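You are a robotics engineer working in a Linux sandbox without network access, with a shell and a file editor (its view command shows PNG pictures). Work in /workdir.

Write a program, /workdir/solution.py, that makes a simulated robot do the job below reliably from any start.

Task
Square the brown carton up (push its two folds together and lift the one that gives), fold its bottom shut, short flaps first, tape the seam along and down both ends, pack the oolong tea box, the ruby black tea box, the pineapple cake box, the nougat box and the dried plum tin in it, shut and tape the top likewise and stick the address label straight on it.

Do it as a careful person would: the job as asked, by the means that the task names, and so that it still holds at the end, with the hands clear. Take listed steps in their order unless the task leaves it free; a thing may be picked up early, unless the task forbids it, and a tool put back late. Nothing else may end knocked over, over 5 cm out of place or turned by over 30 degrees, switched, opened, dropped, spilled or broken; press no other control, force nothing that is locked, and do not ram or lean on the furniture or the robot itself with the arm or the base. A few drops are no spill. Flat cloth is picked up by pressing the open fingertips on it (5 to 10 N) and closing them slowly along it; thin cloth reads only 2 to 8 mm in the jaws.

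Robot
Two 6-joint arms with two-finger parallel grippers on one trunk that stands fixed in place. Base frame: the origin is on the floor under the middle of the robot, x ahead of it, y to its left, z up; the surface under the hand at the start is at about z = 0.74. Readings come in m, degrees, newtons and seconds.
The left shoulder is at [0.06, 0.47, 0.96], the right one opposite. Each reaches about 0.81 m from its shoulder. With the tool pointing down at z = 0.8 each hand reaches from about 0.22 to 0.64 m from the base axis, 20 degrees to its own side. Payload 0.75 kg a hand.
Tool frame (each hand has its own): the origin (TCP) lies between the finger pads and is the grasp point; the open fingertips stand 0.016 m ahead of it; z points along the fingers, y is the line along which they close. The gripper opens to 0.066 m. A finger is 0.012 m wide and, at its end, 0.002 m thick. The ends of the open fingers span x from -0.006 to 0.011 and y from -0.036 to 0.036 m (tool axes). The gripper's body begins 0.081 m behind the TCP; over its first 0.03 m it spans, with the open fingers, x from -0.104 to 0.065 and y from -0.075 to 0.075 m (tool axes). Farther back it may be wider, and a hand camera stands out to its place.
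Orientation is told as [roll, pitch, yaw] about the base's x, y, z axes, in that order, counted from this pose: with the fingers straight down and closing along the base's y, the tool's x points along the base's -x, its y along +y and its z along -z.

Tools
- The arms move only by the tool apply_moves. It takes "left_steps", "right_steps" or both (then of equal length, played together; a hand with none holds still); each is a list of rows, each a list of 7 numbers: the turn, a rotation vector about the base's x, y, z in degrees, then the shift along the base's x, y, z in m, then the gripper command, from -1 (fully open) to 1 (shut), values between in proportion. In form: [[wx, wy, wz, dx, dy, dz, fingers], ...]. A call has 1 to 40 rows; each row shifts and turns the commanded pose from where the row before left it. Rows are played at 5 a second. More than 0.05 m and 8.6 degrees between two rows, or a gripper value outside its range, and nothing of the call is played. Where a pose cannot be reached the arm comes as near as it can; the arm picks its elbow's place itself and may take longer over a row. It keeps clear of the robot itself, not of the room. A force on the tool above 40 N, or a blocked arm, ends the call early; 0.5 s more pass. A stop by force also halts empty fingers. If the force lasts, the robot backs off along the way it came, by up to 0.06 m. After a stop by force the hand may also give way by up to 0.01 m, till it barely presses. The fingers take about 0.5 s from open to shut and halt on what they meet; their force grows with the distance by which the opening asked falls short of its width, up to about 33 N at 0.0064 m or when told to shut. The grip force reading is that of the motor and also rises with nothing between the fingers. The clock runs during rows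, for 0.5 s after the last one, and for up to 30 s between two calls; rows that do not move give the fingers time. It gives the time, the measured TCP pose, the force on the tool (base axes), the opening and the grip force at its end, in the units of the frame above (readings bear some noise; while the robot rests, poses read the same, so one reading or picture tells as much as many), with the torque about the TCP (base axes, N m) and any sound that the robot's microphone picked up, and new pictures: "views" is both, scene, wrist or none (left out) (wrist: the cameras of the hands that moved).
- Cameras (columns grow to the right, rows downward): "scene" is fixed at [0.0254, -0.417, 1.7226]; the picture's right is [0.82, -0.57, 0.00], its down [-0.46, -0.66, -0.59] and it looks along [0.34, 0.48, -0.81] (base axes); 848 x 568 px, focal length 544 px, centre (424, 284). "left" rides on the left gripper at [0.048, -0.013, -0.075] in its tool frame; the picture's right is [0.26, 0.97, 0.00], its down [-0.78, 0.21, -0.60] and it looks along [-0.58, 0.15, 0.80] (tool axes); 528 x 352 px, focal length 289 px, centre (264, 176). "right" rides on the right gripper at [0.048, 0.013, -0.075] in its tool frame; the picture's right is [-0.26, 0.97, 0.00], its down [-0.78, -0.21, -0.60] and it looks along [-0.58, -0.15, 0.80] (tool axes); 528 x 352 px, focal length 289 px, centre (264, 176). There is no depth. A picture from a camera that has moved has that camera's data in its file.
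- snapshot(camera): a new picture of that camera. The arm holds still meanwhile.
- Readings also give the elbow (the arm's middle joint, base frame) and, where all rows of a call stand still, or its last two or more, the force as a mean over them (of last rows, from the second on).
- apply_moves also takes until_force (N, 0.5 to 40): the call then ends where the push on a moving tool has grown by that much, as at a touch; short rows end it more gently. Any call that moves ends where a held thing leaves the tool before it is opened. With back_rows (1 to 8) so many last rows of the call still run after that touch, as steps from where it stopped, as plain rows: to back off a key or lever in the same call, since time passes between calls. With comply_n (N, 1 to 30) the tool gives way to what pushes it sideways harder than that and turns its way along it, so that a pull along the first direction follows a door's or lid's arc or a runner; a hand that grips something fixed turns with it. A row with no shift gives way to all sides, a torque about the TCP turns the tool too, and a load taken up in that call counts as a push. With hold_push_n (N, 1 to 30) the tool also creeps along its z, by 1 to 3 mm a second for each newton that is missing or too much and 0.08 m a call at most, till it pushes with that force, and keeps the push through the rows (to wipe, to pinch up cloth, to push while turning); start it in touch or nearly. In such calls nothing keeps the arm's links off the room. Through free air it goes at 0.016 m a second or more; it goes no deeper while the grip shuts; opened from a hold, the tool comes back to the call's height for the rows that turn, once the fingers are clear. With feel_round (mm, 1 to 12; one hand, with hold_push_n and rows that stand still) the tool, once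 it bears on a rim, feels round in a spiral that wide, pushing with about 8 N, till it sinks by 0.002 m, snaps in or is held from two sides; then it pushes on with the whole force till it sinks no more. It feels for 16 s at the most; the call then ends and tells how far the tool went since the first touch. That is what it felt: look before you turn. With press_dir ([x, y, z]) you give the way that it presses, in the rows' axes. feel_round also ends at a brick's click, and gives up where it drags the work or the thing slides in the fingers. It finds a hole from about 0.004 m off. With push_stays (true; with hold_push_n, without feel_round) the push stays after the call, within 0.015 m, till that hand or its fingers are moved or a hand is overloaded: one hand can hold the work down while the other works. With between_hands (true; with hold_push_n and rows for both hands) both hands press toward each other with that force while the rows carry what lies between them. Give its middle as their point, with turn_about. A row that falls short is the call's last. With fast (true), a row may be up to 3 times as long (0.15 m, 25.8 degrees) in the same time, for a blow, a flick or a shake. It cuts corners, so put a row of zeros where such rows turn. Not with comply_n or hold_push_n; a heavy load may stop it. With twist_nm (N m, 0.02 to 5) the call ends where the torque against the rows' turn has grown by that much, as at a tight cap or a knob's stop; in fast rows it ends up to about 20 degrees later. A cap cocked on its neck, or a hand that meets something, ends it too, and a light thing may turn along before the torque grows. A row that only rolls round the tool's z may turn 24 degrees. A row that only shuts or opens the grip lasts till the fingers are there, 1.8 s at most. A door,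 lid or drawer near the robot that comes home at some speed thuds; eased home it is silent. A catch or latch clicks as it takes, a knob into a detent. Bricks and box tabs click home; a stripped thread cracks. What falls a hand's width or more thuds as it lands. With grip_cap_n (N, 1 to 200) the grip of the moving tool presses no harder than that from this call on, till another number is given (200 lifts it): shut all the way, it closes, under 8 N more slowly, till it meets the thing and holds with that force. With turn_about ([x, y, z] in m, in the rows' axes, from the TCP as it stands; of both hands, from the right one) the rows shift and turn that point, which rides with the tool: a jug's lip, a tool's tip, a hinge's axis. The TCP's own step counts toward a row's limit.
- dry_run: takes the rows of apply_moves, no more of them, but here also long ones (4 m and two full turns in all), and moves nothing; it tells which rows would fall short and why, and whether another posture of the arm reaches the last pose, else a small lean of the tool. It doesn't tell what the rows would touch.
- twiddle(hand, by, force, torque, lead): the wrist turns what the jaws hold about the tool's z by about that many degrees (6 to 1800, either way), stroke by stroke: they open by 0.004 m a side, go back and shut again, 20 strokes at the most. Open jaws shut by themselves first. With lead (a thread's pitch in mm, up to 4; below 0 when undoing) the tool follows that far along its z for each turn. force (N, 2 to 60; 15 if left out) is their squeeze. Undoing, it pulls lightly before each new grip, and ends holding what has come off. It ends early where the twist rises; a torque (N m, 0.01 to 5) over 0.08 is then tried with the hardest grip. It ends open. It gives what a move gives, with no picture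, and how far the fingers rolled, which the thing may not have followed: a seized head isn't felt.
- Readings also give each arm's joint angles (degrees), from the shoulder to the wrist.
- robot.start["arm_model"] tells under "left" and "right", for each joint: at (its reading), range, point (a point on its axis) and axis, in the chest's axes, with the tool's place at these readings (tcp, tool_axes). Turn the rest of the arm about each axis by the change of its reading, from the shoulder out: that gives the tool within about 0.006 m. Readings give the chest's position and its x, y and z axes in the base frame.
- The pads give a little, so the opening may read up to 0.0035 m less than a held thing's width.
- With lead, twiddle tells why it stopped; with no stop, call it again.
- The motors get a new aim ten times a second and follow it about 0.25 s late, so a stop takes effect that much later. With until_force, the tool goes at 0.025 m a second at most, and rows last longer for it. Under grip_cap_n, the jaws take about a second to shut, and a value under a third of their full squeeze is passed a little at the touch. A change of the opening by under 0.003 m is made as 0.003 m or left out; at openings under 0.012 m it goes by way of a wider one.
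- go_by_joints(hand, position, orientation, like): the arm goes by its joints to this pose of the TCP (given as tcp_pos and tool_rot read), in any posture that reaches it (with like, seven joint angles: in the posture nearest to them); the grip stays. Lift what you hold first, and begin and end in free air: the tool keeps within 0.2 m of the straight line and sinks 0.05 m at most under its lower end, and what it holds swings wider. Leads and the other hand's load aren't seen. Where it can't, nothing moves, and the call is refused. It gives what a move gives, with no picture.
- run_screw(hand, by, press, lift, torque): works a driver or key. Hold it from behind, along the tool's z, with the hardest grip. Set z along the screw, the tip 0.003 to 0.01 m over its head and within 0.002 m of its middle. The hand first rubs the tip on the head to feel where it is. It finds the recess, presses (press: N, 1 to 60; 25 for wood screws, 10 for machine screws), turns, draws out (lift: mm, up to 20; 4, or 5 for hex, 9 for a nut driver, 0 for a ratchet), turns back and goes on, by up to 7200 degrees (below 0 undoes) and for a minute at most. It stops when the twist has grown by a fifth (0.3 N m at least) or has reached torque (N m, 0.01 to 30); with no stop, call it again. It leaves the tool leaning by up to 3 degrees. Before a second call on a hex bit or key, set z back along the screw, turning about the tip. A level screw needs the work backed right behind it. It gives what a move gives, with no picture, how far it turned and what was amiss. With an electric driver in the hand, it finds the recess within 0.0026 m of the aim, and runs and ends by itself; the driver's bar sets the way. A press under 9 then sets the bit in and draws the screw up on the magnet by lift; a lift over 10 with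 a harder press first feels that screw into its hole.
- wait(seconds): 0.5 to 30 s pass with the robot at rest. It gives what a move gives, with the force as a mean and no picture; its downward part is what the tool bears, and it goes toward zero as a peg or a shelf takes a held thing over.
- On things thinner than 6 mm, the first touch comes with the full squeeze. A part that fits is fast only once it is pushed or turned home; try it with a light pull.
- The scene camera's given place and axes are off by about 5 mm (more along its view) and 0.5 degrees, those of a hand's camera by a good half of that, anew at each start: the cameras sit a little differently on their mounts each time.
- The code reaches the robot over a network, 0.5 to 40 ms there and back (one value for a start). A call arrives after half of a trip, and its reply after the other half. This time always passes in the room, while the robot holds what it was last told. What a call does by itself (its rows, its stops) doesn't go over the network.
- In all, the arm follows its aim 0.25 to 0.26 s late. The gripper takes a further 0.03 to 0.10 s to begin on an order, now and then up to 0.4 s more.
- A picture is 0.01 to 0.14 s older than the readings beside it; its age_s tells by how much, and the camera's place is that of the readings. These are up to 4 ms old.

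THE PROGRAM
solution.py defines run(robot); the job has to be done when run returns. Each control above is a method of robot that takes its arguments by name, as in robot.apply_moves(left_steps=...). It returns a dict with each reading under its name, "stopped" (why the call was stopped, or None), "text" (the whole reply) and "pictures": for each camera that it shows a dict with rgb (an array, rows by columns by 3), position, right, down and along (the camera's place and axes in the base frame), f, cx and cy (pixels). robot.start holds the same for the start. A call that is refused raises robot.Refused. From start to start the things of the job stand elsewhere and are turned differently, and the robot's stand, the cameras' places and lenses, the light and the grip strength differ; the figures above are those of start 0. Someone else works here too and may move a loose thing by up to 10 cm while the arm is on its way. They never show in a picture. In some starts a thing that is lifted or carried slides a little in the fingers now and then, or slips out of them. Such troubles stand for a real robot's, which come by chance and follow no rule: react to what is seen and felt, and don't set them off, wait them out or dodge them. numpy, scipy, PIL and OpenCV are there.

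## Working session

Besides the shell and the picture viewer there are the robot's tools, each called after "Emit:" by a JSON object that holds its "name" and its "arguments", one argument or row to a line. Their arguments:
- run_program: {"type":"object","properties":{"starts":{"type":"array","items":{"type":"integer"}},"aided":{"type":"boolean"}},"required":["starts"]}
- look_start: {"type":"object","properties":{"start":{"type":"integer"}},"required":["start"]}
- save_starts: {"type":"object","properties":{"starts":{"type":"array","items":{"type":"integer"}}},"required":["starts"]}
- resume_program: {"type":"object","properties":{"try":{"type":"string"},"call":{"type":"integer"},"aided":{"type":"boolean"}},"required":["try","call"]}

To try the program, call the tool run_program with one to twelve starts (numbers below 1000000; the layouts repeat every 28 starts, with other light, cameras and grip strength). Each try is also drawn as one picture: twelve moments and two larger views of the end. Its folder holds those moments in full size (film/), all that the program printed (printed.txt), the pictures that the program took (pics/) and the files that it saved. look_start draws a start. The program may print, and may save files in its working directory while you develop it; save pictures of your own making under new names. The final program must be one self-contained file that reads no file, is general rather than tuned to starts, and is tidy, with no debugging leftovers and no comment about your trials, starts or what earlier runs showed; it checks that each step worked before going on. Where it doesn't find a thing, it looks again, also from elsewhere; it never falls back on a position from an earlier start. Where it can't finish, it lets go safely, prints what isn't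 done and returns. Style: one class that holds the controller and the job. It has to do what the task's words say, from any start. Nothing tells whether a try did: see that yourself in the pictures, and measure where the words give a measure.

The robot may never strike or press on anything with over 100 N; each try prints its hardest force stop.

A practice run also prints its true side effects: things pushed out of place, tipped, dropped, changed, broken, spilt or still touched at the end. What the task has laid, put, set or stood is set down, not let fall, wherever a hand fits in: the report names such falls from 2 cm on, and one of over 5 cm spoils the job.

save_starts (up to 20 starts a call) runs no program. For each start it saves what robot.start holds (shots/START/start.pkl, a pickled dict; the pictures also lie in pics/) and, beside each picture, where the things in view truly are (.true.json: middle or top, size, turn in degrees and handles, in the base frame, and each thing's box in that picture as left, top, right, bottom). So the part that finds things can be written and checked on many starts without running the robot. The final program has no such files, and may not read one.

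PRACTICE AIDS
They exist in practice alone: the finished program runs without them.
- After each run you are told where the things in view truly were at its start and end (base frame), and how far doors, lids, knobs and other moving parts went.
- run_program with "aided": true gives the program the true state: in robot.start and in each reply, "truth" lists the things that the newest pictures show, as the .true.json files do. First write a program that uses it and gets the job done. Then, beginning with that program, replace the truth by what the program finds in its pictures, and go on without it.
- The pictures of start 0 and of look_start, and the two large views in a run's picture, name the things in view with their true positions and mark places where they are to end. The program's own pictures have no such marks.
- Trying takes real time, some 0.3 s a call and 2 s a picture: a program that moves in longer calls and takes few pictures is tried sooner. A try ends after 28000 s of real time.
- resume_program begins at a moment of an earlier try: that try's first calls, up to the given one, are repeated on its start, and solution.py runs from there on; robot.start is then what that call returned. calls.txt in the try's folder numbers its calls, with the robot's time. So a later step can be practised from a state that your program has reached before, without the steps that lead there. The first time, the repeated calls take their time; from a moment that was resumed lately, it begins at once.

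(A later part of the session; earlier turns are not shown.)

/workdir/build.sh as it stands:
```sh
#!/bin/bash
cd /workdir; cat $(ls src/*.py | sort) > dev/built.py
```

```bash
cd /workdir && cat src/d_square.py src/f_pack.py
```

```text
    # ------------------------------------------------------------------ the job: finding the things

    def get_ready(self):
        views = self.survey()
        self.calibrate(views)
        middle = vec(0.45, 0.05, TABLE)

        def again(target):
            return itertools.chain([views], self.looks(target))

        flat = carton(FLAT, [0] * 4, True)
        x, y, yaw = self.locate("carton", again(middle), ["card"], lambda p: moved(lying(*p, FLAT), flat),
                                (0.47, 0.1, 0), (0.12, 0.2, 25))
        self.edge = self.locate("table's edge", again(middle), ["table"],
                                lambda p: [block((p[0], 0.7), (y - 0.5, y + 0.4), (TABLE,))], [x - 0.2], [0.07], least=0.1)[0]
        self.gun_home = self.see_gun(again(vec(x, y - 0.37, TABLE)), placed(x + 0.15, y - 0.42, 0), 0.1)
        self.lane, self.stock, self.feeder = y - HALF_WIDTH, vec(x - 0.01, y + 0.26, BOARD), placed(x - 0.02, y - 0.54, 0, 0.815)
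        self.box, self.skew, self.lean = placed(x, y, yaw), FLAT, {}

    def see_lying_carton(self):
        x, y = self.box[:2, 3]
        x, y, yaw, self.skew = self.locate(
            "carton", self.looks(vec(x, y - 0.06, TABLE + 0.03)), ["card"],
            lambda p: moved(lying(*p), carton(p[3], [0] * 4, True)),
            (x, y, yaw_of(self.box), self.skew), (0.05, 0.05, 10, 2 if self.skew < 5 else 15))
        self.box = placed(x, y, yaw)

    def see_carton(self, looks=None, loose=12):
        """Updates the standing carton's place, skew and upper flaps."""
        x, y = self.box[:2, 3]
        found = self.locate("carton", looks or self.looks(vec(x, y, self.top() - 0.02)), ["card"],
                            lambda p: moved(placed(*p[:3], TABLE), carton(p[3], p[4:], self.legs)),
                            (x, y, yaw_of(self.box), self.skew, *self.flaps), (0.025, 0.025, 8, 0.1 + loose / 2, *[0.1 + loose] * 4),
                            least=0.3 if min(self.flaps) < -20 else 0.45)
        self.box, self.skew, self.flaps = placed(*found[:3]), found[3], found[4:]

    def see_gun(self, looks, guess, spread=0.05):
        found = self.locate("tape gun", looks, ["red", "amber"], lambda p: gun(placed(*p, TABLE + 0.029) @ pose(-GRIP)),
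                            (*apply(guess, GRIP)[:2], yaw_of(guess)), (spread, spread, 20), least=0.4)
        return placed(*found, TABLE + 0.029) @ pose(-GRIP)

    def top(self):
        """The height of the shut flaps' outer face."""
        return TABLE + WALL + (LEG + 0.002 if self.legs else 0.004)

    # ------------------------------------------------------------------ the job: squaring up

    def open_out(self):
        """Pushes the flat carton's folds together and lifts the right one until the walls stand."""
        self.see_lying_carton()
        F, low = self.box, vec(-0.02, HALF_LENGTH, TABLE + CARD)

        def finger(hand, point, lean):
            return F @ pose(point) @ turn(Y, -15) @ tip((0, 0, 0), bearing(-90 * SIDE[hand], 90 - lean), -X)

        def diagonal(angle):
            return vec(0, -2 * HALF_LENGTH - 2 * HALF_WIDTH * cos(angle), 2 * HALF_WIDTH * sin(angle))

        def pushing(angle, force):
            push = F[:3, :3] @ unit(diagonal(angle)) * force
            fold = low + (0, -np.interp(angle, (56, 66, 80), (0.006, 0.085, 0.1)), 0)
            rise, lean = np.interp(angle, (48, 56, 90), (-0.001, 0.008, 0.018)), np.interp(angle, (48, 90), (22, 48))
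            left = finger("left", fold + (0, 0.002, rise), lean)
            right = finger("right", fold + diagonal(angle) - (0, 0.004, 0.005 + 0.005 * sin(angle)), 10)
            return dict(left=self.pressing("left", left, push * (1, 1, 0) - 3 * Z * (angle < 30)),
                        right=self.pressing("right", right, -push))

        def span():
            return np.linalg.norm(apply(self.where("left"), 0.016 * Z) - apply(self.where("right"), 0.016 * Z))

        def beside(height):
            return dict(left=finger("left", low + (0, 0.011, height), 10),
                        right=finger("right", low + diagonal(self.skew) + (0, -0.019, height - 0.003), 5))

        self.opening.update(left=0, right=0)
        self.travel(**{hand: [T, beside(0)[hand]] for hand, T in beside(0.12).items()})
        self.move(**beside(0.02), speed=0.1)
        self.settle(*HANDS)
        self.move(**beside(0), speed=0.04)
        force = 19
        self.move(**pushing(self.skew, 3), speed=0.04)
        self.move(**pushing(self.skew, force), speed=0.04)
        extra = span() - np.linalg.norm(diagonal(self.skew))
        for angle in (a for a in (14, 26, 38, 48, 56, 66, 78, 90) if a > self.skew):
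            for _ in range(3):
                self.move(**pushing(angle, force), speed=0.05)
                excess = span() - extra - np.linalg.norm(diagonal(angle))
                force = np.clip(force + 300 * excess, 5, 25 if angle < 50 else 18)
                if excess < 0.005:
                    break
            if not -0.03 < excess < 0.015:
                break
        for back, part in ((78, 0.8), (66, 0.6), (56, 0.4), (48, 0.2), (38, 0)):
            if back < angle:
                self.move(**pushing(back, force * part), speed=0.07)
        clear = {hand: F @ shift(y=0.012 * SIDE[hand]) @ inverse(F) @ T for hand, T in pushing(28, 0).items()}
        self.move(**{hand: [T, shift(z=0.14) @ T] for hand, T in clear.items()}, speed=0.08)
        self.box, self.skew = F @ shift(y=-0.02), 38
        self.see_lying_carton()
        if self.skew < 20:
            raise Trouble("the carton did not give")

    @staticmethod
    def pinching(hand, box, skew, lean):
        """The pose that pinches a long upper flap of the carton, whose foot has this pose."""
        point = SIDE[hand] * vec(HALF_WIDTH * sin(skew) + CARD / 2, 0.058 - HALF_WIDTH * cos(skew), 0)
        return box @ tool(point + (LEG + WALL + FLAP - 0.024) * Z, bearing(-90 * SIDE[hand], 90 - lean), SIDE[hand] * Y)

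    def stand_up(self):
        """Takes the opened carton by its back bottom flap and stands it on its top flaps."""
        skew, depth = self.skew, HALF_WIDTH * sin(self.skew) + CARD
        start = lying(*self.box[:2, 3], yaw_of(self.box), skew) @ shift(x=-depth)
        goal = placed(self.edge + 0.13, np.clip(0.02, self.lane - 0.06, self.lane + 0.02), 0, TABLE) @ shift(x=-depth)
        step = difference(start @ turn(Y, 90), goal)

        def tipped(angle, lift, lean):
            part = max(0, angle - 20) / 70
            foot = shift(z=lift) @ advanced(start @ turn(Y, 90), step * part) @ turn(Y, angle - 90) @ shift(x=depth)
            return self.pinching("left", foot, skew, lean)

        def path(lean):
            axes = tipped(20, 0, lean)[:3, :3]
            entering = [pose(tipped(angle, 0, lean)[:3, 3] + out * start[:3, 2] + up * Z, axes)
                        for angle, out, up in ((0, 0.045, 0.13), (0, 0.045, 0), (0, 0, 0), (14, 0, 0))]
            return entering + [tipped(angle, 0.012, lean) for angle in range(20, 91, 10)] + [tipped(90, 0.001, lean)]

        self.lean["left"] = easiest("left", (28, 24, 33, 38, 52, 57), path)
        way = path(self.lean["left"])
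        self.opening["left"] = 0.05
        self.park("right")
        self.travel(left=way)
        self.move(left=way[1])
        self.settle("left")
        self.move(left=way[2:4], speed=0.06)
        self.jaws(left=0)
        if not 0.0008 < self.width("left") < 0.012:
            raise Trouble("the fingers missed the carton's flap")
        self.move(left=way[4:], speed=0.08, spin=22)
        self.box, self.legs, self.flaps = placed(*goal[:2, 3], 0) @ shift(x=depth), True, np.zeros(4)

    def overbend(self, to, place):
        """Shears the standing carton past square, so that it springs back to square, and sets it at place."""
        def pins(hand, lean):
            skews = [*np.linspace(self.skew, to, 10), *np.linspace(to, 90, 5)[1:]]
            poses = [self.pinching(hand, shift(z=TABLE + 0.002) @ box, skew, lean)
                     for box, skew in [*zip(itertools.repeat(self.box), skews), (place, 90)]]
            return [shift(0, 0.03 * SIDE[hand], 0.08) @ poses[0], *poses, shift(z=0.08) @ poses[-1]]

        def through(part, **options):
            self.move(**{hand: pins(hand, self.lean[hand])[part] for hand in HANDS}, **options)

        free = [hand for hand in HANDS if self.opening[hand] > 0]
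        for hand in free:
            self.lean[hand], self.opening[hand] = easiest(hand, (28, 35, 42, 48), lambda lean: pins(hand, lean)), 0.05
        self.travel(**{hand: pins(hand, self.lean[hand]) for hand in free})
        through(slice(1, 2), speed=0.08)
        self.jaws(left=0, right=0)
        if not all(0.0008 < self.width(hand) < 0.012 for hand in HANDS):
            raise Trouble("the fingers missed the carton's flaps")
        through(slice(2, 11), speed=0.07, dwell=10)
        through(slice(11, 16), speed=0.07)
        self.settle(*HANDS, within=0.004)
        self.jaws(left=0.025, right=0.025)
        through(slice(16, 17), speed=0.1)
        self.box, self.skew = place, 90
        self.see_carton()

    def square_up(self):
        self.open_out()
        self.stand_up()
        self.overbend(143, self.folding_place())

    def folding_place(self):
        return placed(max(0.385, self.edge + 0.1), np.clip(0.04, self.lane - 0.07, self.lane + 0.08), 0)


    # ------------------------------------------------------------------ the job: packing

    @staticmethod
    def clamping(hand, middle, angle, gap):
        """The pose with one fingertip at an end of the carton, which is turned by the angle about its long axis."""
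        side = SIDE[hand]
        T = turn(Z, 42 * side) @ tip((0, 0, 0), -side * Y, Z)
        return middle @ turn(Y, 50 + angle) @ shift(y=side * (END + gap)) @ pose(0.012 * T[:3, 1] * np.sign(T[1, 1] * side)) @ T

    def quarter_turn(self, before, after, place):
        """Turns the carton between two fingertips, which are so high above the table before and after."""
        step = difference(self.box, place)
        stops = [(self.box @ shift(z=TABLE + before), 0, gap) for gap in (0.02, -0.01)]
        stops += [(advanced(self.box, step * angle / 90) @ shift(z=TABLE + 0.155), angle, -0.01) for angle in range(0, 91, 10)]
        stops += [(place @ shift(z=TABLE + after - 0.002), 90, gap) for gap in (-0.01, 0.02)]
        paths = {hand: [self.clamping(hand, *stop) for stop in stops] for hand in HANDS}
        if self.opening["left"] == self.opening["right"] == 0.02:
            self.move(**{hand: [self.clamping(hand, self.box @ shift(z=TABLE + 0.11), angle, 0.025) for angle in range(90, -1, -15)]
                         for hand in HANDS})
        else:
            self.opening.update(left=0.02, right=0.02)
            self.travel(**{hand: [self.clamping(hand, stops[2][0] @ shift(z=0.035), 0, 0.04), *paths[hand]] for hand in HANDS})
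        self.move(**{hand: paths[hand][0] for hand in HANDS})
        self.settle(*HANDS)
        self.move(**{hand: paths[hand][1] for hand in HANDS}, speed=0.03)
        self.move(**{hand: paths[hand][2:-1] for hand in HANDS}, speed=0.06, spin=25)
        self.move(**{hand: paths[hand][-1] for hand in HANDS}, speed=0.05)
        self.box = place

    def turn_over(self, place):
        self.quarter_turn(0.108, 0.0785, self.box)
        self.quarter_turn(0.0785, 0.0705, place)
        self.move(**{hand: self.clamping(hand, place @ shift(z=TABLE + 0.23), 90, 0.04) for hand in HANDS})
        self.legs, self.flaps = False, np.zeros(4)
        self.see_carton(loose=20)

    def spread_flaps(self):
        """Bends the top flaps outward, out of the hand's way."""
        sweep = [(0.03, 0.12), (0.03, 0.058), (-0.02, 0.05), (-0.045, 0.025), (-0.052, -0.012), (-0.055, 0.04), (-0.055, 0.12)]
        for across, half, opening, pitch in ((Y, HALF_LENGTH, OPEN, 62), (X, HALF_WIDTH, 0, 45)):
            paths = {hand: [self.box @ tip(SIDE[hand] * (half - inward) * across + (self.top() + height) * Z,
                                           bearing(-90 * SIDE[hand], pitch), -Z) for inward, height in sweep] for hand in HANDS}
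            self.opening.update(left=opening, right=opening)
            self.travel(**paths)
            self.move(**{hand: paths[hand][1:5] for hand in HANDS}, speed=0.06, dwell=8)
            self.move(**{hand: paths[hand][5:] for hand in HANDS})
        self.move(**{hand: shift(y=0.15 * SIDE[hand]) @ self.aim(hand) for hand in HANDS})
        self.flaps = np.full(4, -55.0)
        self.see_carton(loose=20)

    def packing_place(self):
        return placed(self.edge + 0.09, np.clip(0.3 * self.lane + 0.01, self.lane - 0.07, self.lane + 0.065), 0)

    def see_goods(self, name, looks, guess, spread):
        """The thing's place and turn, and its size as it stands. It is looked for upright first."""
        colour, (length, width, height), _ = GOODS[name]
        for more, views in enumerate(looks):
            for size in [(length, width, height), (length, height, width), (width, height, length)][:3 if more else 1]:
                place, tint, edges = match(views, colour, size, (*guess[:3], BOARD), (*spread, 0))
                if tint > 0.1 and edges > 0.45 and tint + edges > 0.68:
                    return vec(*place[:2], wrap(place[2], 180) * (size[0] != size[1]), place[3]), size
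        raise Trouble(f"the {name} is not to be seen")

    def pack(self, name):
        """Takes a thing by its long sides and sets it in its place, tilted so that the hand clears the walls."""
        x, y = GOODS[name][2]
        lean = min(17, 7 + 340 * abs(y))
        place, size = self.see_goods(name, self.looks(self.stock, ["left"]), (*self.stock[:2], 0), (0.22, 0.2, 90))
        held = shift(z=size[2] - 0.006) @ turn(Y, -lean) @ DOWN

        def picking(back=0.0, aside=0.0):
            return placed(*place) @ held @ shift(aside, 0, -back)

        def setting(across, along, height):
            tilt = turn_about((-size[1] / 2 * np.sign(x), 0, 0), Y, np.interp(height, (0.02, 0.12), (-17 * np.sign(x), -17 * (x > 0))))
            return self.box @ shift(across, along, BOARD + height) @ tilt @ turn(Z, 90 - 100 * height if y > 0.02 else -90) @ held

        def way():
            middle = np.clip(y, -0.035, 0.052)
            return [setting(0, middle, 0.14), setting(x / 2, middle, 0.05), setting(x, y, 0.02), setting(x, y, 0)]

        self.opening["left"] = OPEN
        self.travel(left=[picking(0.13), picking(), shift(z=0.15) @ picking(), *way()])
        for _ in range(3):
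            self.move(left=picking(0.065, 0.035))
            self.settle("left")
            views = [self.view("left"), self.view("scene")]
            before, place = place, self.see_goods(name, [views], place, (0.11, 0.11, 25))[0]
            if np.linalg.norm(place[:2] - before[:2]) < 0.008:
                break
        self.move(left=picking(0.04))
        self.settle("left")
        self.move(left=picking(), speed=0.06)
        self.jaws(left=0, grip_cap_n=16)
        if abs(self.width("left") - size[1]) > 0.007:
            raise Trouble(f"the fingers missed the {name}")
        self.move(left=shift(z=0.15) @ picking())
        self.see_carton(self.looks(apply(self.box, self.top() * Z), ["right"]), 4)
        self.move(left=way()[0], spin=35)
        self.settle("left")
        self.move(left=way()[1:], speed=0.06)
        self.jaws(left=self.width("left") + 0.009)
        self.move(left=way()[2::-1], speed=0.08)

    # ------------------------------------------------------------------ the job: labelling

    def see_label(self, looks, guess, spread):
        height = guess[2, 3]
        found = self.locate("label", looks, ["white"], lambda p: label(placed(*p, height)),
                            (*guess[:2, 3], yaw_of(guess)), spread, least=0.4)
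        return placed(*found, height)

    @staticmethod
    def peeling(sheet, back=0.0, height=0.0, ahead=0.0):
        """The right hand's pose that pinches the label's near end, which juts out over the feeder."""
        return sheet @ tool((ahead - 0.048, 0.018, height), bearing(-40, 18), -bearing(50, 0), 0.011 + back)

    def take_label(self):
        sheet = self.see_label(self.looks(self.feeder[:3, 3], ["right"], 0.33), self.feeder, (0.08, 0.08, 25))
        self.opening["right"] = 0.03
        self.travel(right=[self.peeling(sheet, 0.04, 0.08), self.peeling(sheet), self.peeling(sheet, 0, 0.1)])
        for _ in range(3):
            self.move(right=self.peeling(sheet, 0.04))
            self.settle("right")
            before, sheet = sheet, self.see_label(iter([[self.view("right"), self.view("scene")]]), sheet, (0.04, 0.04, 10))
            if np.linalg.norm(sheet[:3, 3] - before[:3, 3]) < 0.008:
                break
        self.move(right=self.peeling(sheet), speed=0.03)
        self.settle("right")
        self.jaws(right=0, grip_cap_n=200)
        self.move(right=self.peeling(sheet, 0, 0.06), speed=0.03)
        self.move(right=self.peeling(sheet, 0, 0.13))

    def stick_label(self):
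        """Lays the label on the carton from its drooping end on, and rubs it down."""
        def rubbing(x, height):
            return sheet @ tip((x, 0, height), bearing(180, 55), -Z)

        self.see_carton(self.looks(apply(self.box, self.top() * Z), ["left"]), 4)
        sheet = self.box @ placed(-0.031, 0, 92, self.top())
        self.opening["left"] = 0
        self.travel(left=[rubbing(0.1, 0.1), rubbing(0, 0)])
        self.move(right=self.peeling(sheet, 0, 0.12, 0.012))
        self.move(right=self.peeling(sheet, 0, 0.07, 0.012), speed=0.05)
        self.settle("right")
        self.move(right=[self.peeling(sheet, 0, *stop) for stop in ((0.04, 0.008), (0.025, 0.003), (0.012, 0), (0.005, 0))], speed=0.03)
        self.move(left=[rubbing(0.035, 0.04), rubbing(0.035, -0.007)], speed=0.04, dwell=3)
        self.jaws(right=0.012)
        self.move(right=[self.peeling(sheet, 0.015, 0.008), self.peeling(sheet, 0.04, 0.012)], speed=0.02)
        self.move(right=self.peeling(sheet, 0.1, 0.08))
        self.opening["right"] = OPEN
        self.travel(right=[self.behind(0.05, 0.06, hand="right"), self.behind(0.005, hand="right")])
        self.move(right=[self.behind(0.025, hand="right"), self.behind(0.005, hand="right")], speed=0.06)
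        for self.opening["left"] in (0, 0.028, 0.056):
            self.move(left=[rubbing(0.04, 0.025), rubbing(0.045, -0.007), rubbing(-0.05, -0.007), rubbing(-0.05, 0.025)], speed=0.05)
        self.move(rubbing(0.1, 0.1), [self.behind(0.025, hand="right"), self.behind(0.05, 0.08, hand="right")])
        views = next(self.looks(sheet[:3, 3]))
        self.see_carton(iter([views]), 4)
        found = inverse(self.box) @ self.see_label(iter([views]), sheet, (0.03, 0.03, 15))
        if abs(yaw_of(found) - 90) > 8 or abs(found[0, 3]) > HALF_WIDTH - 0.034:
            raise Trouble("the label sits askew")
```

```bash
cd /workdir && cat src/e_fold.py; cat dev/run.py; cat dev/drv_main.py; cat show.sh; diff solution.py dev/drv_main.py
```

```text
    # ------------------------------------------------------------------ the job: folding the flaps

    def holding(self, x=0.0, height=0.0, azimuth=-90):
        """The left hand's pose with a fingertip on each long flap."""
        return self.box @ tip((x, 0.06, self.top() + height), bearing(azimuth, 28), -Z)

    def wedging(self, x=0.0, y=0.0, z=0.0):
        """The left hand's pose, or so far from it, with a fingertip on the right short flap and a finger's back on the left one."""
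        return self.box @ shift(0.04 + x, y - 0.017, self.top() - 0.032 + z) @ turn(Y, -12) @ tip((0, 0, 0), bearing(-90, 65), -X)

    def fold_short_flaps(self):
        """Folds both short flaps in at once. The left hand stays on them."""
        def short(hand, inward, height, lean):
            point = (0, SIDE[hand] * (HALF_LENGTH - inward), self.top() + height)
            return self.box @ tip(point, bearing(-90 * SIDE[hand], 90 - lean), -X)

        sweep = [(-0.085, 0.114, 45), (-0.085, 0.014, 45), (-0.045, 0.026, 45), (-0.01, 0.046, 30), (0.03, 0.046, 22),
                 (0.04, 0.019, 22), (0.04, -0.018, 22), (0.036, -0.046, 22)]
        paths = {hand: [short(hand, *stop) for stop in sweep] for hand in HANDS}
        self.opening.update(left=0, right=0)
        self.travel(**paths)
        self.move(**{hand: paths[hand][1] for hand in HANDS})
        self.settle(*HANDS)
        self.move(**{hand: paths[hand][2:] for hand in HANDS}, speed=0.06, dwell=5)
        self.move([short("left", 0.04, -0.006, 22), short("left", 0.04, 0.054, 15)],
                  [short("right", 0.04, -0.018, 30), short("right", 0.04, -0.018, 48)])
        self.opening["left"] = OPEN
        self.move(left=self.wedging(y=0.015, z=0.075))
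        self.move(left=[self.wedging(y=0.015, z=0.03), self.wedging()], speed=0.05)
        self.move(right=[short("right", 0, 0.024, 50), short("right", -0.04, 0.064, 50)])

    def bending(self, hand, angle, out=0.0, down=0.0):
        """The pose that pinches a long flap from its end: the back one for the left hand, the front one for the right."""
        side = SIDE[hand]
        hinge = self.box @ shift(x=side * (HALF_WIDTH + CARD / 2), z=self.top() - 0.0025 - down) @ turn(Y, -side * angle)
        return hinge @ tool((0, side * (0.096 + out), 0.056), bearing(-90 * side, 17), side * Z)

    def bend_flap(self, hand, start, end):
        path = [self.bending(hand, start, 0.06), self.bending(hand, start)]
        path += [self.bending(hand, angle, down=0.003) for angle in np.linspace(start, end, 9)]
        self.opening[hand] = 0.045
        self.travel(**{hand: path + [self.bending(hand, 76)]})
        self.move(**{hand: path[1]}, speed=0.08)
        self.jaws(**{hand: 0}, grip_cap_n=200)
        if not 0.0008 < self.width(hand) < 0.012:
            raise Trouble("the fingers missed a long flap")
        self.move(**{hand: path[2:]}, speed=0.05, dwell=3)

    def fold_long_flaps(self):
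        """Bends the long flaps in with a pinch, as the light carton would slide off a push. The left hand stays on them."""
        def pushing(angle, y=0.0):
            x, z = apply(turn(Y, -angle), (0.006, 0, 0.051))[::2]
            return self.box @ shift(y=y) @ inverse(self.box) @ self.holding(HALF_WIDTH + 0.025 + x, z - 0.0025, -105)

        self.bend_flap("right", self.flaps[0], 36)
        self.move(left=[self.wedging(0.015, 0.005, 0.03), self.wedging(0.01, 0.04, 0.12), self.wedging(0.01, 0.16, 0.12)])
        self.move(right=[self.bending("right", angle, down=0.003) for angle in (60, 76)], speed=0.05)
        self.bend_flap("left", self.flaps[2], 78)
        self.move(left=[self.bending("left", angle) for angle in (58, 38)], speed=0.06)
        self.jaws(left=0.04)
        self.move(left=[self.bending("left", 30, 0.06), pushing(10, 0.09), pushing(10)])
        self.move(left=[*map(pushing, (28, 45, 60)), self.holding(0, 0.022), self.holding(0, 0.016)], speed=0.05)
        self.jaws(right=0.008)
        self.move(right=self.bending("right", 78, 0.07), speed=0.06)
        self.move(self.holding(0, -0.008), shift(0, -0.03, 0.08) @ self.bending("right", 45, 0.07), speed=0.08)
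        self.flaps = np.full(4, 90.0)
        self.see_carton(self.looks(vec(*self.box[:2, 3], self.top() - 0.03), ["right"]))
        if min(self.flaps[0], self.flaps[2]) < 75:
            raise Trouble("the flaps did not fold shut")

    # ------------------------------------------------------------------ the job: taping

    def in_hand(self, swivel=None, play=None):
        """The gun's pose in the right hand. It swivels between the pads, and tilts by the jaws' play."""
        swivel, play = self.swivel if swivel is None else swivel, self.droop if play is None else play
        return turn(Y, -swivel - 90) @ turn(Z, play) @ pose(-GRIP - self.slid)

    def see_gun_in_hand(self):
        """Shows the gun to the cameras, beside the carton, and finds how it sits in the fingers."""
        def shape(p):
            return gun(self.where("right") @ turn(Y, -p[0] - 90) @ turn(Z, p[1]) @ pose(-GRIP - (p[2], 0, p[3])))

        def looks():
            for y, slope in ((-0.21, 45), (-0.19, 35), (-0.23, 55)):
                self.move(right=self.rolling(y, 0.06, slope), dwell=2)
                yield [self.view(camera) for camera in (*HANDS, "scene")]

        if self.width("right") < 0.012:
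            raise Trouble("the tape gun has slipped out")
        found = self.locate("tape gun in the hand", looks(), ["red", "amber"], shape,
                            (self.swivel, self.droop, *self.slid[::2]), (7, 4, 0.012, 0.005), within=2, least=0.28)
        self.swivel, self.droop, self.slid = found[0], found[1], vec(found[2], 0, found[3])

    def leaning(self, rest, bank, swivel, height=0.0):
        """The right hand's pose while the gun is raised from its resting pose about its nose; bank 90 is flat."""
        return shift(z=height) @ rest @ turn_about(NOSE, Y, 90 - bank) @ inverse(self.in_hand(swivel, 0))

    def take_gun(self):
        """Grips the lying gun's handle and lets the gun swivel under its weight until it hangs ahead of the fingers."""
        self.slid, self.droop, rest = 0.011 * Z, 0.0, self.gun_home
        rest = self.see_gun(self.looks(apply(rest, (-0.16, 0.04, 0)), ["right"], 0.33), rest)
        self.opening["right"] = OPEN
        self.travel(right=[self.leaning(rest, 90, 90, 0.1), self.leaning(rest, 32, -3)])
        for _ in range(3):
            self.move(right=self.leaning(rest, 90, 90, 0.06))
            self.settle("right")
            seen, before = self.see_gun(iter([[self.view("right"), self.view("scene")]]), rest), rest
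            rest = seen
            if np.linalg.norm(apply(seen, GRIP) - apply(before, GRIP)) < 0.01:
                break
        self.move(right=self.leaning(rest, 90, 90), speed=0.05)
        self.jaws(right=0, grip_cap_n=200)
        if not 0.012 < self.width("right") < 0.028:
            raise Trouble("the fingers missed the tape gun")
        self.move(right=[self.leaning(rest, bank, 1.6 * bank - 54) for bank in (75, 60, 45, 32)], speed=0.08)
        self.move(right=self.leaning(rest, 32, -3, 0.12))
        hanging, tilt = self.aim("right"), 28
        self.swivel, self.slid = -30, vec(-0.016, 0, -0.003)
        for _ in range(3):
            self.move(right=hanging @ turn(Y, -tilt), spin=20)
            self.see_gun_in_hand()
            if self.swivel < -25:
                break
            tilt += self.swivel + 30

    def put_gun_back(self):
        self.slid[2] = 0.011
        self.move(right=self.leaning(self.gun_home, 15, self.swivel, 0.08))
        self.move(right=[self.leaning(self.gun_home, 15 + 75 * k, self.swivel + (80 - self.swivel) * k, 0.002)
                         for k in np.linspace(0, 1, 6)], speed=0.07)
        self.jaws(right=OPEN)
        self.move(right=shift(z=0.1) @ self.aim("right"), speed=0.08)

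    def rolling(self, y, height, slope, play=None, box=None):
        """The right hand's pose with the roller's axis there over the seam, and the gun's nose sloping down to the left."""
        axes = np.column_stack([bearing(90, slope), bearing(90, slope - 90), X])
        return ((self.box if box is None else box) @ pose((0, y, self.top() + height), axes)
                @ inverse(self.in_hand(play=play)))

    def roll(self, *stops, speed=0.04):
        """Takes the roller through these stops, and steers it back over the seam at each. The arm flexes with the slope."""
        for stop in stops:
            self.move(right=self.rolling(*stop, box=self.box @ shift(x=self.steer)), speed=speed, spin=12)
            off = (inverse(self.box) @ self.where("right") @ self.in_hand())[0, 3] - self.aside - FLEX * (stop[2] - 45)
            self.steer = np.clip(self.steer - 0.7 * off, self.aside - 0.02, self.aside + 0.02)

    def hover(self, *stops):
        """Takes the roller through free air, and lines it up at the last stop."""
        self.steer, self.heard = self.aside + FLEX * (stops[-1][2] - 45), []
        self.move(right=[self.rolling(*stop, box=self.box @ shift(x=self.steer)) for stop in stops])
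        self.settle("right", at=self.in_hand()[:3, 3], within=0.003)

    def tack(self):
        """Joins the long flaps with a short strip, so that the left hand is free. The tape rips as it goes down."""
        for self.aside in (-0.003, -0.012, 0.006, -0.02, 0.014):
            self.hover((0, 0.04, 48))
            self.roll(*[(y, ROLLER - PRESS, 48, PLAY) for y in (0.005, -0.025, -0.085)])
            self.move(right=[self.rolling(-0.1, 0.035, 48), self.rolling(-0.21, 0.06, 45)], speed=0.06)
            if self.heard.count("rip") > 2:
                self.move(left=shift(z=0.07) @ self.aim("left"), speed=0.05)
                return
        raise Trouble("the tape does not take on the seam")

    def behind(self, gap, height=-0.05, box=None, hand="left"):
        """The hand's pose with both open fingertips at the carton's end on its side."""
        point = (0, SIDE[hand] * (END + gap), self.top() + height)
        return (self.box if box is None else box) @ tip(point, bearing(-90 * SIDE[hand], 35), -Z)

    def push_box(self, place):
        """Pushes the shut carton to the right."""
        self.opening["left"] = OPEN
        self.move([self.behind(0.03, 0.05), self.behind(0.025)], self.rolling(-0.21, 0.06, 45, box=place))
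        self.move(left=[self.behind(0.006), self.behind(0.004, box=place)], speed=0.05)
        self.box = place
        self.move(left=[self.behind(0.025), self.behind(0.04, 0.06)])
        self.see_carton(self.looks(vec(*place[:2, 3], self.top() - 0.03), ["left"]), 6)

    def steadying(self, height):
        return self.box @ tip((-0.048, 0.06, self.top() + height), bearing(-35, 35), -Z) @ turn(Z, 45) @ shift(y=0.011)

    def strip(self, place, whole):
        """Rolls tape up the left end and along the seam, or only along its last part. Then brings the carton to place,
        rolls down the right end and cuts."""
        wall, deck = END + ROLLER - 0.011, ROLLER - PRESS
        self.opening["left"] = 0.02
        self.travel(left=[self.steadying(0.05), self.steadying(0)])
        self.move(left=self.steadying(-0.013), speed=0.03)
        if whole:
            self.hover((0, 0.06, 45), (END + 0.04, 0.05, 45), (END + 0.04, 0, 50), (END + 0.038, -0.042, 70))
            self.roll((wall, -0.042, 78, PLAY), (wall, -0.005, 70, PLAY), (wall + 0.004, 0.007, 60, PLAY),
                      (END - 0.008, deck + 0.007, 50, PLAY), speed=0.02)
            self.roll((0.06, deck, 46, PLAY))
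        else:
            self.hover((0, 0.04, 42))
        self.roll((0, deck, 42, PLAY), (-0.07, deck + 0.003, 32, PLAY))
        self.roll((-END - 0.014, deck + 0.005, 27, PLAY), (-END - 0.028, 0, 27), speed=0.02)
        self.opening["left"] = OPEN
        over = self.box @ tip((-0.03, END + 0.02, self.top() + 0.06), bearing(-62, 62), -Z)
        self.move(left=[self.steadying(0.04), over, self.behind(0.04, 0.04), self.behind(0.025)])
        self.move(left=self.behind(0), speed=0.04)
        self.roll((-wall, -0.016, 27, -PLAY), speed=0.02)
        self.box, self.heard = place, []
        self.move(self.behind(0), self.rolling(-wall, -0.016, 27, -PLAY, place @ shift(x=self.steer)), speed=0.05)
        for deeper in (0, 0.004, 0.008):
            self.roll(*[(deeper - wall, height, 27, -PLAY) for height in (0.002, -0.025, -0.05)], speed=0.02)
            if "rip" in self.heard:
                break
        self.roll((-wall - 0.002, -0.05, 58, -PLAY), (-END - 0.03, -0.045, 45, -PLAY))
        self.move([self.behind(0.025), self.behind(0.04, 0.06)],
                  [self.rolling(-END - 0.05, -0.03, 40), self.rolling(-0.21, 0.06, 45)], speed=0.08)

    def taped(self, views):
        """The shares of the left end's first 36 mm, of the seam, and of the right end's on which the views show tape."""
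        down, along = np.arange(0.006, 0.037, 0.005), np.linspace(-0.104, 0.104, 27)
        shares = []
        for normal, line in ((Y, END * Y - down[:, None] * Z), (Z, along[:, None] * Y), (-Y, -END * Y - down[:, None] * Z)):
            points = apply(self.box @ shift(z=self.top()), line[:, None] + vec(-0.012, 0.012, -0.045, 0.045)[:, None] * X)
            seen = np.zeros(len(line), bool)
            for view in views:
                if unit(view["pose"][:3, 3] - points[0, 0]) @ self.box[:3, :3] @ normal > 0.15:
                    rgb = sample(cv2.GaussianBlur(np.float32(view["rgb"]), (0, 0), 1), project(view, points)[0]) + 1
                    warmth = np.log(rgb[..., 0] / rgb[..., 2])
                    seen |= (warmth[:, :2].min(1) - warmth[:, 2:].max(1) > 0.055) & (warmth[:, 2:].max(1) > 0.25)
            shares.append(seen.mean())
        return shares

    def taping_place(self):
        def box(y):
            return placed(self.edge + 0.1, y, 0)

        return box(easiest("right", np.arange(-0.04, -0.17, -0.01),
                           lambda y: [self.rolling(END, -0.042, 78, PLAY, box(y)), self.rolling(END + 0.04, 0.05, 45, box=box(y))]))

    def tape(self):
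        home, done = self.folding_place(), np.zeros(3, bool)
        self.take_gun()
        self.tack()
        for self.aside in (-0.004, -0.004, -0.012, 0.004):
            whole = not done[:2].all()
            if whole:
                self.push_box(self.taping_place())
            self.see_gun_in_hand()
            self.strip(home, whole)
            views = next(self.looks(apply(self.box, (0, 0.05, self.top())), ["left"], 0.36))
            self.see_carton(iter([views]), 6)
            self.move(left=self.watching("left", apply(self.box, (0, END, self.top() - 0.02)), 0.27, 38))
            done |= np.array(self.taped([*views, self.view("left")])) > 0.8
            if done.all():
                return self.put_gun_back()
        raise Trouble("the tape does not cover the seam and both ends")

"""dev harness around the final-style Job"""
import sys,os,pickle,time,glob,traceback
sys.path.insert(0,'/workdir/dev')
import built
from dev import *
_fit=built.fit;_match=built.match
class Rig(Dev):
    def __init__(s,robot,state=None):
        super().__init__(robot,state);s.quiet=False;built.fit=s.fit;built.match=s.match;s.nf=0
    def fit(s,views,colours,shape,guess,spread,*a,**k):
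        t=time.time();p,q,sd=_fit(views,colours,shape,guess,spread,*a,**k);s.nf+=1
        U=np.where(np.array(spread)<.3,1000,1)*np.ones(len(p));U[4:]=np.where(np.array(spread)[4:]<.09,1000,1)
        log(f'   fit{s.nf} {colours[0]} n{len(views)} {I(p*U)} q{q:.2f} sd{I(sd*U)}')
        pickle.dump(dict(views=views if len(views)<15 else views[-9:],colours=colours,parts=shape(p),start=shape(np.array(guess,float)),p=p,guess=guess,spread=spread,truth=s.truth,by=sys._getframe(2).f_code.co_name),open(f'fit{s.nf:03d}.pkl','wb'))
        if s.truth: s.tell()
        return p,q,sd
    def locate(s,name,looks,colours,shape,guess,spread,*a,**k):
        if FAKE:
            next(iter(looks));return np.array(s.robot.answer(s,name,guess),float)
        return super().locate(name,looks,colours,shape,guess,spread,*a,**k)
    def see_goods(s,name,looks,guess,spread):
        if FAKE:
            next(iter(looks));p=s.robot.answer(s,name,guess);return vec(*p[:2],p[2]*('tin' not in name),BOARD),GOODS[name][1]
        return super().see_goods(name,looks,guess,spread)
    def match(s,views,colour,size,guess,spread):
        p,c,q=_match(views,colour,size,guess,spread);s.nf+=1
        log(f'   fit{s.nf} {colour} n{len(views)} {I(vec(*size)*1000)} {I(p*(1000,1000,1,1000))} c{c:.2f} q{q:.2f}');l,w,h=size
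        pickle.dump(dict(views=views,colours=[colour],parts=moved(placed(*p),[drum(0,0,l/2,(0,h)) if l==w else block((-l/2,l/2),(-w/2,w/2),(0,h))]),p=p,truth=s.truth),open(f'fit{s.nf:03d}.pkl','wb'))
        if s.truth: s.tell()
        return p,c,q
    def view(s,camera):
        if FAKE: return dict(camera=camera)
        return super().view(camera)
    def see_gun_in_hand(s):
        super().see_gun_in_hand()
        if not FAKE and s.truth: s.gin=s.in_hand();log('   in hand',I(s.gin[:3,3]*1000));s.armed=1;s.B=s.box;s.see()
    def taped(s,views):
        if FAKE: return [1,1,1]
        r=super().taped(views);log('   taped',np.round(r,2));s.nt=getattr(s,'nt',0)+1
        pickle.dump(dict(views=views,box=s.box,legs=s.legs),open(f'taped{s.nt}.pkl','wb'));return r
    def put_gun_back(s):
        s.armed=0;super().put_gun_back()
    def tell(s):
        c=s.call;s.call=lambda *a,**k:None
        try: s.see()
        finally: del s.call
    def move(s,*a,**k):
        fr=sys._getframe(1)
        try: super().move(*a,**k)
        finally:
            if s.verbose and not FAKE and fr.f_code.co_name!='travel':
                s.st(f'{fr.f_code.co_name}',[h for h in HANDS if k.get(h) is not None])
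                if s.verbose>1: s.B=getattr(s,'box',None);s.see(pic=s.verbose>2)
    def swing(s,h,q):
        if FAKE: s.robot.notes.append(f'swing {h[0]} {sys._getframe(2).f_code.co_name}')
        elif s.verbose: log('  swing',h,I(q))
        super().swing(h,q)
def drive(robot,steps,verbose=1):
    """steps: list of (name, function of the job); resumes after the last saved one"""
    b=None;done=-1
    if robot.start['time_s']>1:
        f=find(robot);b=Rig(robot,f);name=f.split('/st_')[1];done=[n for n,_ in steps].index(name)
    b=b or Rig(robot)
    for k,(n,f) in enumerate(steps):
        if k<=done: continue
        b.verbose=verbose.get(n,0) if isinstance(verbose,dict) else verbose
        try: f(b)
        except Exception as e:
            log('FAILED',n,repr(e)[:300],'line',[x.lineno for x in traceback.extract_tb(e.__traceback__) if 'built' in x.filename]);b.see(pic=True);return b
        b.save(n)
    return b
import sys; sys.path.insert(0,'/workdir/dev')
from run import *
def patch(b):
    if not hasattr(b,'stock'): b.stock,b.feeder=vec(.46,.415,BOARD),placed(.45,-.385,0,.815)
STEPS=[('ready',Job.get_ready),('opened',Job.open_out),('stood',Job.stand_up),('square',lambda b:b.overbend(143,b.folding_place())),
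      ('short',Job.fold_short_flaps),('folded',Job.fold_long_flaps),('taped',Job.tape),
      ('turned',lambda b:(patch(b),b.turn_over(b.packing_place()))),('spread',Job.spread_flaps),
      *[(n.split()[0],lambda b,n=n:b.pack(n)) for n in GOODS],
      ('short2',Job.fold_short_flaps),('folded2',Job.fold_long_flaps),('taped2',Job.tape),('label',Job.take_label),('stuck',Job.stick_label)]
def run(robot):
    drive(robot,STEPS,dict(short2=2,folded2=2))
#!/bin/bash
# show.sh x0 y0 x1 y1 cols width : log + cropped montage of newest run's scene pictures
cd /workdir; d=$(ls -d runs/* | tail -1); echo $d; cut -c1-${CW:-250} $d/out.txt; tail -${PT:-4} $d/printed.txt
python3 - "$@" <<P
import sys,glob
from PIL import Image,ImageDraw
x0,y0,x1,y1,cols,w=map(int,sys.argv[1:7]);fs=sorted(glob.glob('$d/p[0-9]*.png'));h=w*(y1-y0)//(x1-x0)
M=Image.new('RGB',(w*cols,h*max(1,-(-len(fs)//cols))))
for i,f in enumerate(fs):
    im=Image.open(f);im=im.crop((x0,y0,x1,y1)).resize((w,h),Image.LANCZOS) if 'scene' in f else im.resize((w,min(h,w*2//3)),Image.LANCZOS)
    ImageDraw.Draw(im).text((3,3),f.split('/')[-1],fill=(255,255,0));M.paste(im,(w*(i%cols),h*(i//cols)))
M.save('v/m.png')
P
11c11
<     drive(robot,STEPS,dict(oolong=0,short2=2,folded2=2))
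---
>     drive(robot,STEPS,dict(short2=2,folded2=2))
```

```bash
cd /workdir && ./build.sh && cp dev/drv_main.py solution.py && python3 dev/sim.py 0 2>&1 | tail -20; cat dev/dev.py
```

```text
0 (0.47, 0.155, 0) 805s 324 calls {} [] 7 swings ['swing l quarter_turn', 'swing r quarter_turn', 'swing l looks', 'swing r looks', 'swing r bend_flap', 'swing r looks', 'swing r stick_label']
import sys,os,pickle,time
sys.path.insert(0,'/workdir/dev')
from built import *
from PIL import Image
np.set_printoptions(precision=4,suppress=True,linewidth=200)
_out=[]
def log(*a):
    if not _out: _out.append(open('out.txt','w'))
    _out[0].write(' '.join(map(str,a))+'\n');_out[0].flush()
def I(a): return '('+','.join(str(int(round(x))) for x in a)+')'
FAKE=bool(os.environ.get('FAKE'))
GUN='red tape gun';GC=vec(-.1415,.0505,0);GH=vec(-.2346,.0323,0)
class Dev(Job):
    def __init__(s,robot,state=None):
        s.n=0;s.k=0;s.truth={};s.say=None;s.verbose=True
        super().__init__(robot)
        if state:
            d=pickle.load(open(state if state[0]=='/' else f'/workdir/runs/{state}.pkl','rb'));s.__dict__.update(d['job']);s.k=0;s.recs=[]
        s.lg=open('log.txt','w');s.note(robot.start)
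    def note(s,r):
        if r.get('truth'): s.truth={**s.truth,**{t['name']:t for t in r['truth']}};s.fresh={t['name'] for t in r['truth']}
    def save(s,name):
        j={k:v for k,v in s.__dict__.items() if k not in('robot','lg','reading','told')}
        pickle.dump(dict(job=j,n=s.n,r={k:v for k,v in s.reading.items() if k!='pictures'},truth=s.truth),open(f'st_{name}.pkl','wb'));log('SAVED',name,'call',s.n)
    def call(s,name,**kw):
        r=super().call(name,**kw);s.n+=1;s.note(r)
        s.lg.write(f'--- {s.n} {name} { {k:v for k,v in kw.items() if "steps" not in k} }\n{r["text"]}\n');s.lg.flush()
        ex=[l for l in r['text'].split('\n') if 'stopped' in l or 'out of reach' in l or 'sound' in l or 'heard' in l]
        if ex: log(f'  [{s.n}] !!',' | '.join(ex).replace("the force on the tool changed by as much as was asked; the commanded pose now lies on the row's line, as far along as the tool got",'TOUCH')[:220])
        return r
    def rec(s):
        for h in HANDS:
            q=s.joints(h)-s.zero[h];c=follow(h,q,[s.sent[h]])[0][0];T,ax,pt=links(h,q)
            s.__dict__.setdefault('recs',[]).append((h,q,c,np.cross(ax,T[:3,3]-pt)@s.reading[h+'_force']+ax@s.reading[h+'_wrist_torque']))
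    def st(s,tag='',hands=HANDS):
        o=f'[{s.n}] {s.reading["time_s"]:.0f}s {tag} '
        for h in hands:
            d=difference(s.aim(h),s.where(h));o+=f"{h[0]}:{I(s.where(h)[:3,3]*1000)} "+(f"q{I(s.plan[h])} m{follow(h,s.plan[h],[s.aim(h)])[1]:.0f} " if FAKE else f"e{I(d[3:]*1000)} r{I(d[:3])} F{I(s.reading[h+'_force'])} w{s.width(h)*1000:.0f} ")
        log(o)
    def go(s,tag=None,**kw):
        r=s.move(**kw);s.rec()
        if tag is not None: s.st(tag,[h for h in HANDS if kw.get(h) is not None])
        return r
    def pic(s,cam,name=''):
        r=s.call('snapshot',camera=cam);p=r['pictures'][cam];s.k+=1;name=f'p{s.k:02d}_{name}_{cam}'
        Image.fromarray(p['rgb']).save(name+'.png')
        pickle.dump(dict(pic=p,r={k:v for k,v in s.reading.items() if k!='pictures'},truth=r.get('truth'),zero=s.zero),open(name+'.pkl','wb'))
        return p
    def see(s,tag='',pic=False,cam='scene'):
        s.pic(cam) if pic else s.call('snapshot',camera=cam)
        if FAKE: return
        o='';old=s.__dict__.setdefault('told',{})
        for n,t in sorted(s.truth.items()):
            if n not in s.fresh or n==GUN or 'inside' in n: continue
            if 'now' in t:
                if abs(t['now']-old.get(n,90 if 'wall' in n else 0))>1.5: o+=f"{''.join(w[0] for w in n.replace('back','K').split()[2:])}={t['now']:.0f} ";old[n]=t['now']
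            elif 'centre' in t:
                v=vec(*t['centre'],t['yaw']/1000,t.get('tilt',0)/1000)
                if n not in old and n!='brown carton': old[n]=v
                if np.abs(v-old.get(n,0)).max()>.0015: o+=f"{n.split()[-2] if 'box' in n else n.split()[-1]}{I(v*1000)} ";old[n]=v
        o+=s.gunsay() if getattr(s,'armed',0) else ''
        if o: log('     ',tag,o)
    def truebox(s):
        """frame at the table under the standing carton's middle; x toward its back wall"""
        t=s.truth['brown carton'];B=turn(Z,t['yaw']+90);c=vec(*t['centre'])+.0768*B[:3,0]
        return shift(c[0],c[1],0)@B
    def gunpose(s,h='right'):
        t=s.truth[GUN];c=vec(*t['centre']);hd=vec(*t['handles'][0]);T=s.where(h)
        G0=(T@s.gin)[:3,:3] if getattr(s,'gin',None) is not None else np.column_stack([T[:3,2],T[:3,1],-T[:3,0]])
        vr=lambda w:Rotation.from_rotvec(w,degrees=True).as_matrix()
        def f(w):
            G=vr(w)@G0;e=wrap(np.degrees(np.arctan2(G[1,0],G[0,0]))-t['yaw'])
            return np.r_[(G@(GC-GH)-(c-hd))/.0005,(np.degrees(np.arccos(np.clip(G[2,2],-1,1)))-t['tilt'])/.4,e*np.hypot(G[0,0],G[1,0])/.4*(abs(G[2,0])<.9),w/8]
        G=vr(least_squares(f,np.zeros(3)).x)@G0;G=pose((c-G@GC+hd-G@GH)/2,G);s.gin=inverse(T)@G
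        return G
    def gunsay(s):
        if FAKE or GUN not in s.fresh: return 'no gun'
        G=s.gunpose();Gi=s.gin;B=getattr(s,'B',np.eye(4));t=s.truth['brown carton']
        if abs(t.get('tilt',90)-90)<5: B=turn(Z,wrap(t['yaw']+90,180));B=shift(*(vec(*t['centre'])+.0768*B[:3,0]*(1 if getattr(s,'legs',1) else -1))[:2],0)@B
        L=inverse(B)@G
        return f"GUN {I(L[:3,3]*1000)} phi={np.degrees(np.arctan2(-L[2,0],L[1,0])):.0f} bank={np.degrees(np.arcsin(L[2,2])):.0f} skew={np.degrees(np.arcsin(-L[1,2])):.0f} | b={np.degrees(np.arctan2(-Gi[0,0],Gi[2,0])):.0f} p={np.degrees(np.arcsin(Gi[1,0])):.1f} in{I(Gi[:3,3]*1000)}"
    def reach(s,h,goal,then=(),tag='reach'):
        qs,room=follow(h,s.plan[h],subdivide(s.aim(h),[goal,*then]))
        if room>5 and min(abs(q[4]) for q in qs[:len(subdivide(s.aim(h),[goal]))])>10: return s.go(tag,**{h:goal})
        q=max(postures(h,goal)[0],key=lambda q:follow(h,q,subdivide(goal,[goal,*then]))[1]);s.swing(h,q);s.st(tag+' by joints',[h])
def gunframe(p,phi):
    """gun pose in a carton frame for travel toward -y"""
    return pose(p,np.column_stack([vec(0,cos(phi),-sin(phi)),vec(0,sin(phi),cos(phi)),X]))

def upright(b):
    t=b.truth['brown carton inside'];return shift(*t['top'][:2],0)@turn(Z,wrap(t['yaw']+90,180))

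def surveyed(robot):
    """Dev with calibration; runs the survey unless resumed right after it"""
    import glob
    if robot.start['time_s']<1:
        b=Dev(robot);views=b.survey();pickle.dump(dict(views=views,mount=b.mount,truth=b.truth),open('survey.pkl','wb'));b.save('surveyed')
    else:
        d=find(robot,'surveyed');b=Dev(robot,d+'/st_surveyed');views=pickle.load(open(f'/workdir/runs/{d}/survey.pkl','rb'))['views']
    if not FAKE: b.calibrate(views)
    return b
def find(robot,name='*'):
    import glob
    for f in sorted(glob.glob(f'/workdir/runs/*/st_{name}.pkl'),reverse=True):
        r=pickle.load(open(f,'rb')).get('r')
        if r and abs(r['time_s']-robot.start['time_s'])<1.5 and all(np.allclose(r[h+'_tcp_pos'],robot.start[h+'_tcp_pos'],atol=5e-3) for h in HANDS):
            return f.split('/')[-2] if name!='*' else f[14:-4]
    raise Exception('no saved state')
```

Emit:
{"name": "resume_program", "arguments": {
  "try": "086_start0",
  "call": 304,
  "aided": true
}}

```text
start 0: the program ran to its end; ended at 608 s after 129 calls; force stops 0; side effects: parcel right top is still touched; parcel left top is still touched; picture: runs/087_start0/film.png
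truly, at the start (base frame, m): brown carton middle [0.47, 0.155, 0.742], turned -90.0 degrees; oolong tea box middle [0.555, 0.452, 0.766], turned -92.0 degrees; brown carton inside top [0.425, 0.155, 0.818], turned -90.0 degrees; ruby black tea box middle [0.551, 0.358, 0.766], turned -92.0 degrees; pineapple cake box middle [0.442, 0.456, 0.764], turned -92.0 degrees; nougat box middle [0.438, 0.362, 0.764], turned -92.0 degrees; dried plum tin middle [0.343, 0.413, 0.766], turned -92.0 degrees; address label middle [0.419, -0.387, 0.815], turned -91.0 degrees; label feeder middle [0.445, -0.388, 0.777], turned -91.0 degrees; white parts board middle [0.455, 0.409, 0.743], turned -92.0 degrees; brown carton left bottom flap middle [0.385, 0.19, 0.748], turned to 0.0 degrees (shut 90.0, open 0.0); brown carton front bottom flap middle [0.381, 0.155, 0.742], turned to 0.0 degrees (shut 90.0, open 0.0); brown carton left wall middle [0.47, 0.19, 0.748], turned to 2.0 degrees (shut 90.0, open 0.0); red tape gun middle [0.492, -0.218, 0.769], turned 3.0 degrees; brown carton left top flap middle [0.555, 0.19, 0.748], turned to 0.0 degrees (shut 90.0, open 0.0); brown carton front top flap middle [0.559, 0.155, 0.742], turned to 0.0 degrees (shut 90.0, open 0.0)
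truly, at the end (base frame, m): brown carton middle [0.434, 0.027, 0.792], turned -90.0 degrees; oolong tea box middle [0.399, -0.013, 0.766], turned 180.0 degrees; brown carton inside top [0.357, 0.027, 0.748], turned -90.0 degrees; ruby black tea box middle [0.402, 0.082, 0.766], turned 0.0 degrees; nougat box middle [0.317, 0.036, 0.762], turned 180.0 degrees; dried plum tin middle [0.322, 0.101, 0.766], turned -2.0 degrees; address label middle [0.419, -0.387, 0.815], turned -91.0 degrees; brown carton right top flap middle [0.357, -0.046, 0.831], turned to 102.7 degrees (shut 90.0, open 0.0); brown carton front top flap middle [0.463, 0.026, 0.867], turned to -50.6 degrees (shut 90.0, open 0.0); brown carton front bottom flap middle [0.395, 0.027, 0.742], turned to 90.0 degrees (shut 90.0, open 0.0); brown carton left top flap middle [0.356, 0.104, 0.828], turned to 107.0 degrees (shut 90.0, open 0.0); brown carton right wall middle [0.356, -0.083, 0.792], turned to 91.1 degrees (shut 90.0, open 0.0); brown carton back wall middle [0.28, 0.03, 0.792], turned to 88.9 degrees (shut 90.0, open 0.0); brown carton left bottom flap middle [0.356, 0.102, 0.745], turned to 89.7 degrees (shut 90.0, open 0.0); brown carton left wall middle [0.357, 0.14, 0.792], turned to 91.1 degrees (shut 90.0, open 0.0); brown carton back top flap middle [0.248, 0.03, 0.865], turned to -55.3 degrees (shut 90.0, open 0.0)
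truly, parts that move: brown carton left bottom flap turns from 90 (shut) to 0 (open) degrees: 0 at the start, 0 to 89.9 on the way, 89.7 at the end; brown carton front bottom flap turns from 90 (shut) to 0 (open) degrees: 0 at the start, 0 to 90.3 on the way, 90 at the end; brown carton left wall turns from 90 (shut) to 0 (open) degrees: 2 at the start, 2 to 91.2 on the way, 91.1 at the end; brown carton left top flap turns from 90 (shut) to 0 (open) degrees: 0 at the start, -98.7 to 133.8 on the way, 107 at the end; brown carton front top flap turns from 90 (shut) to 0 (open) degrees: 0 at the start, -95.5 to 0 on the way, -50.6 at the end; brown carton right wall turns from 90 (shut) to 0 (open) degrees: 91.1 at the start, 91.1 to 91.1 on the way, 91.1 at the end; brown carton right top flap turns from 90 (shut) to 0 (open) degrees: -0 at the start, -97.6 to 133.7 on the way, 102.7 at the end; brown carton right bottom flap turns from 90 (shut) to 0 (open) degrees: 90 at the start, 89.7 to 90 on the way, 89.7 at the end
```

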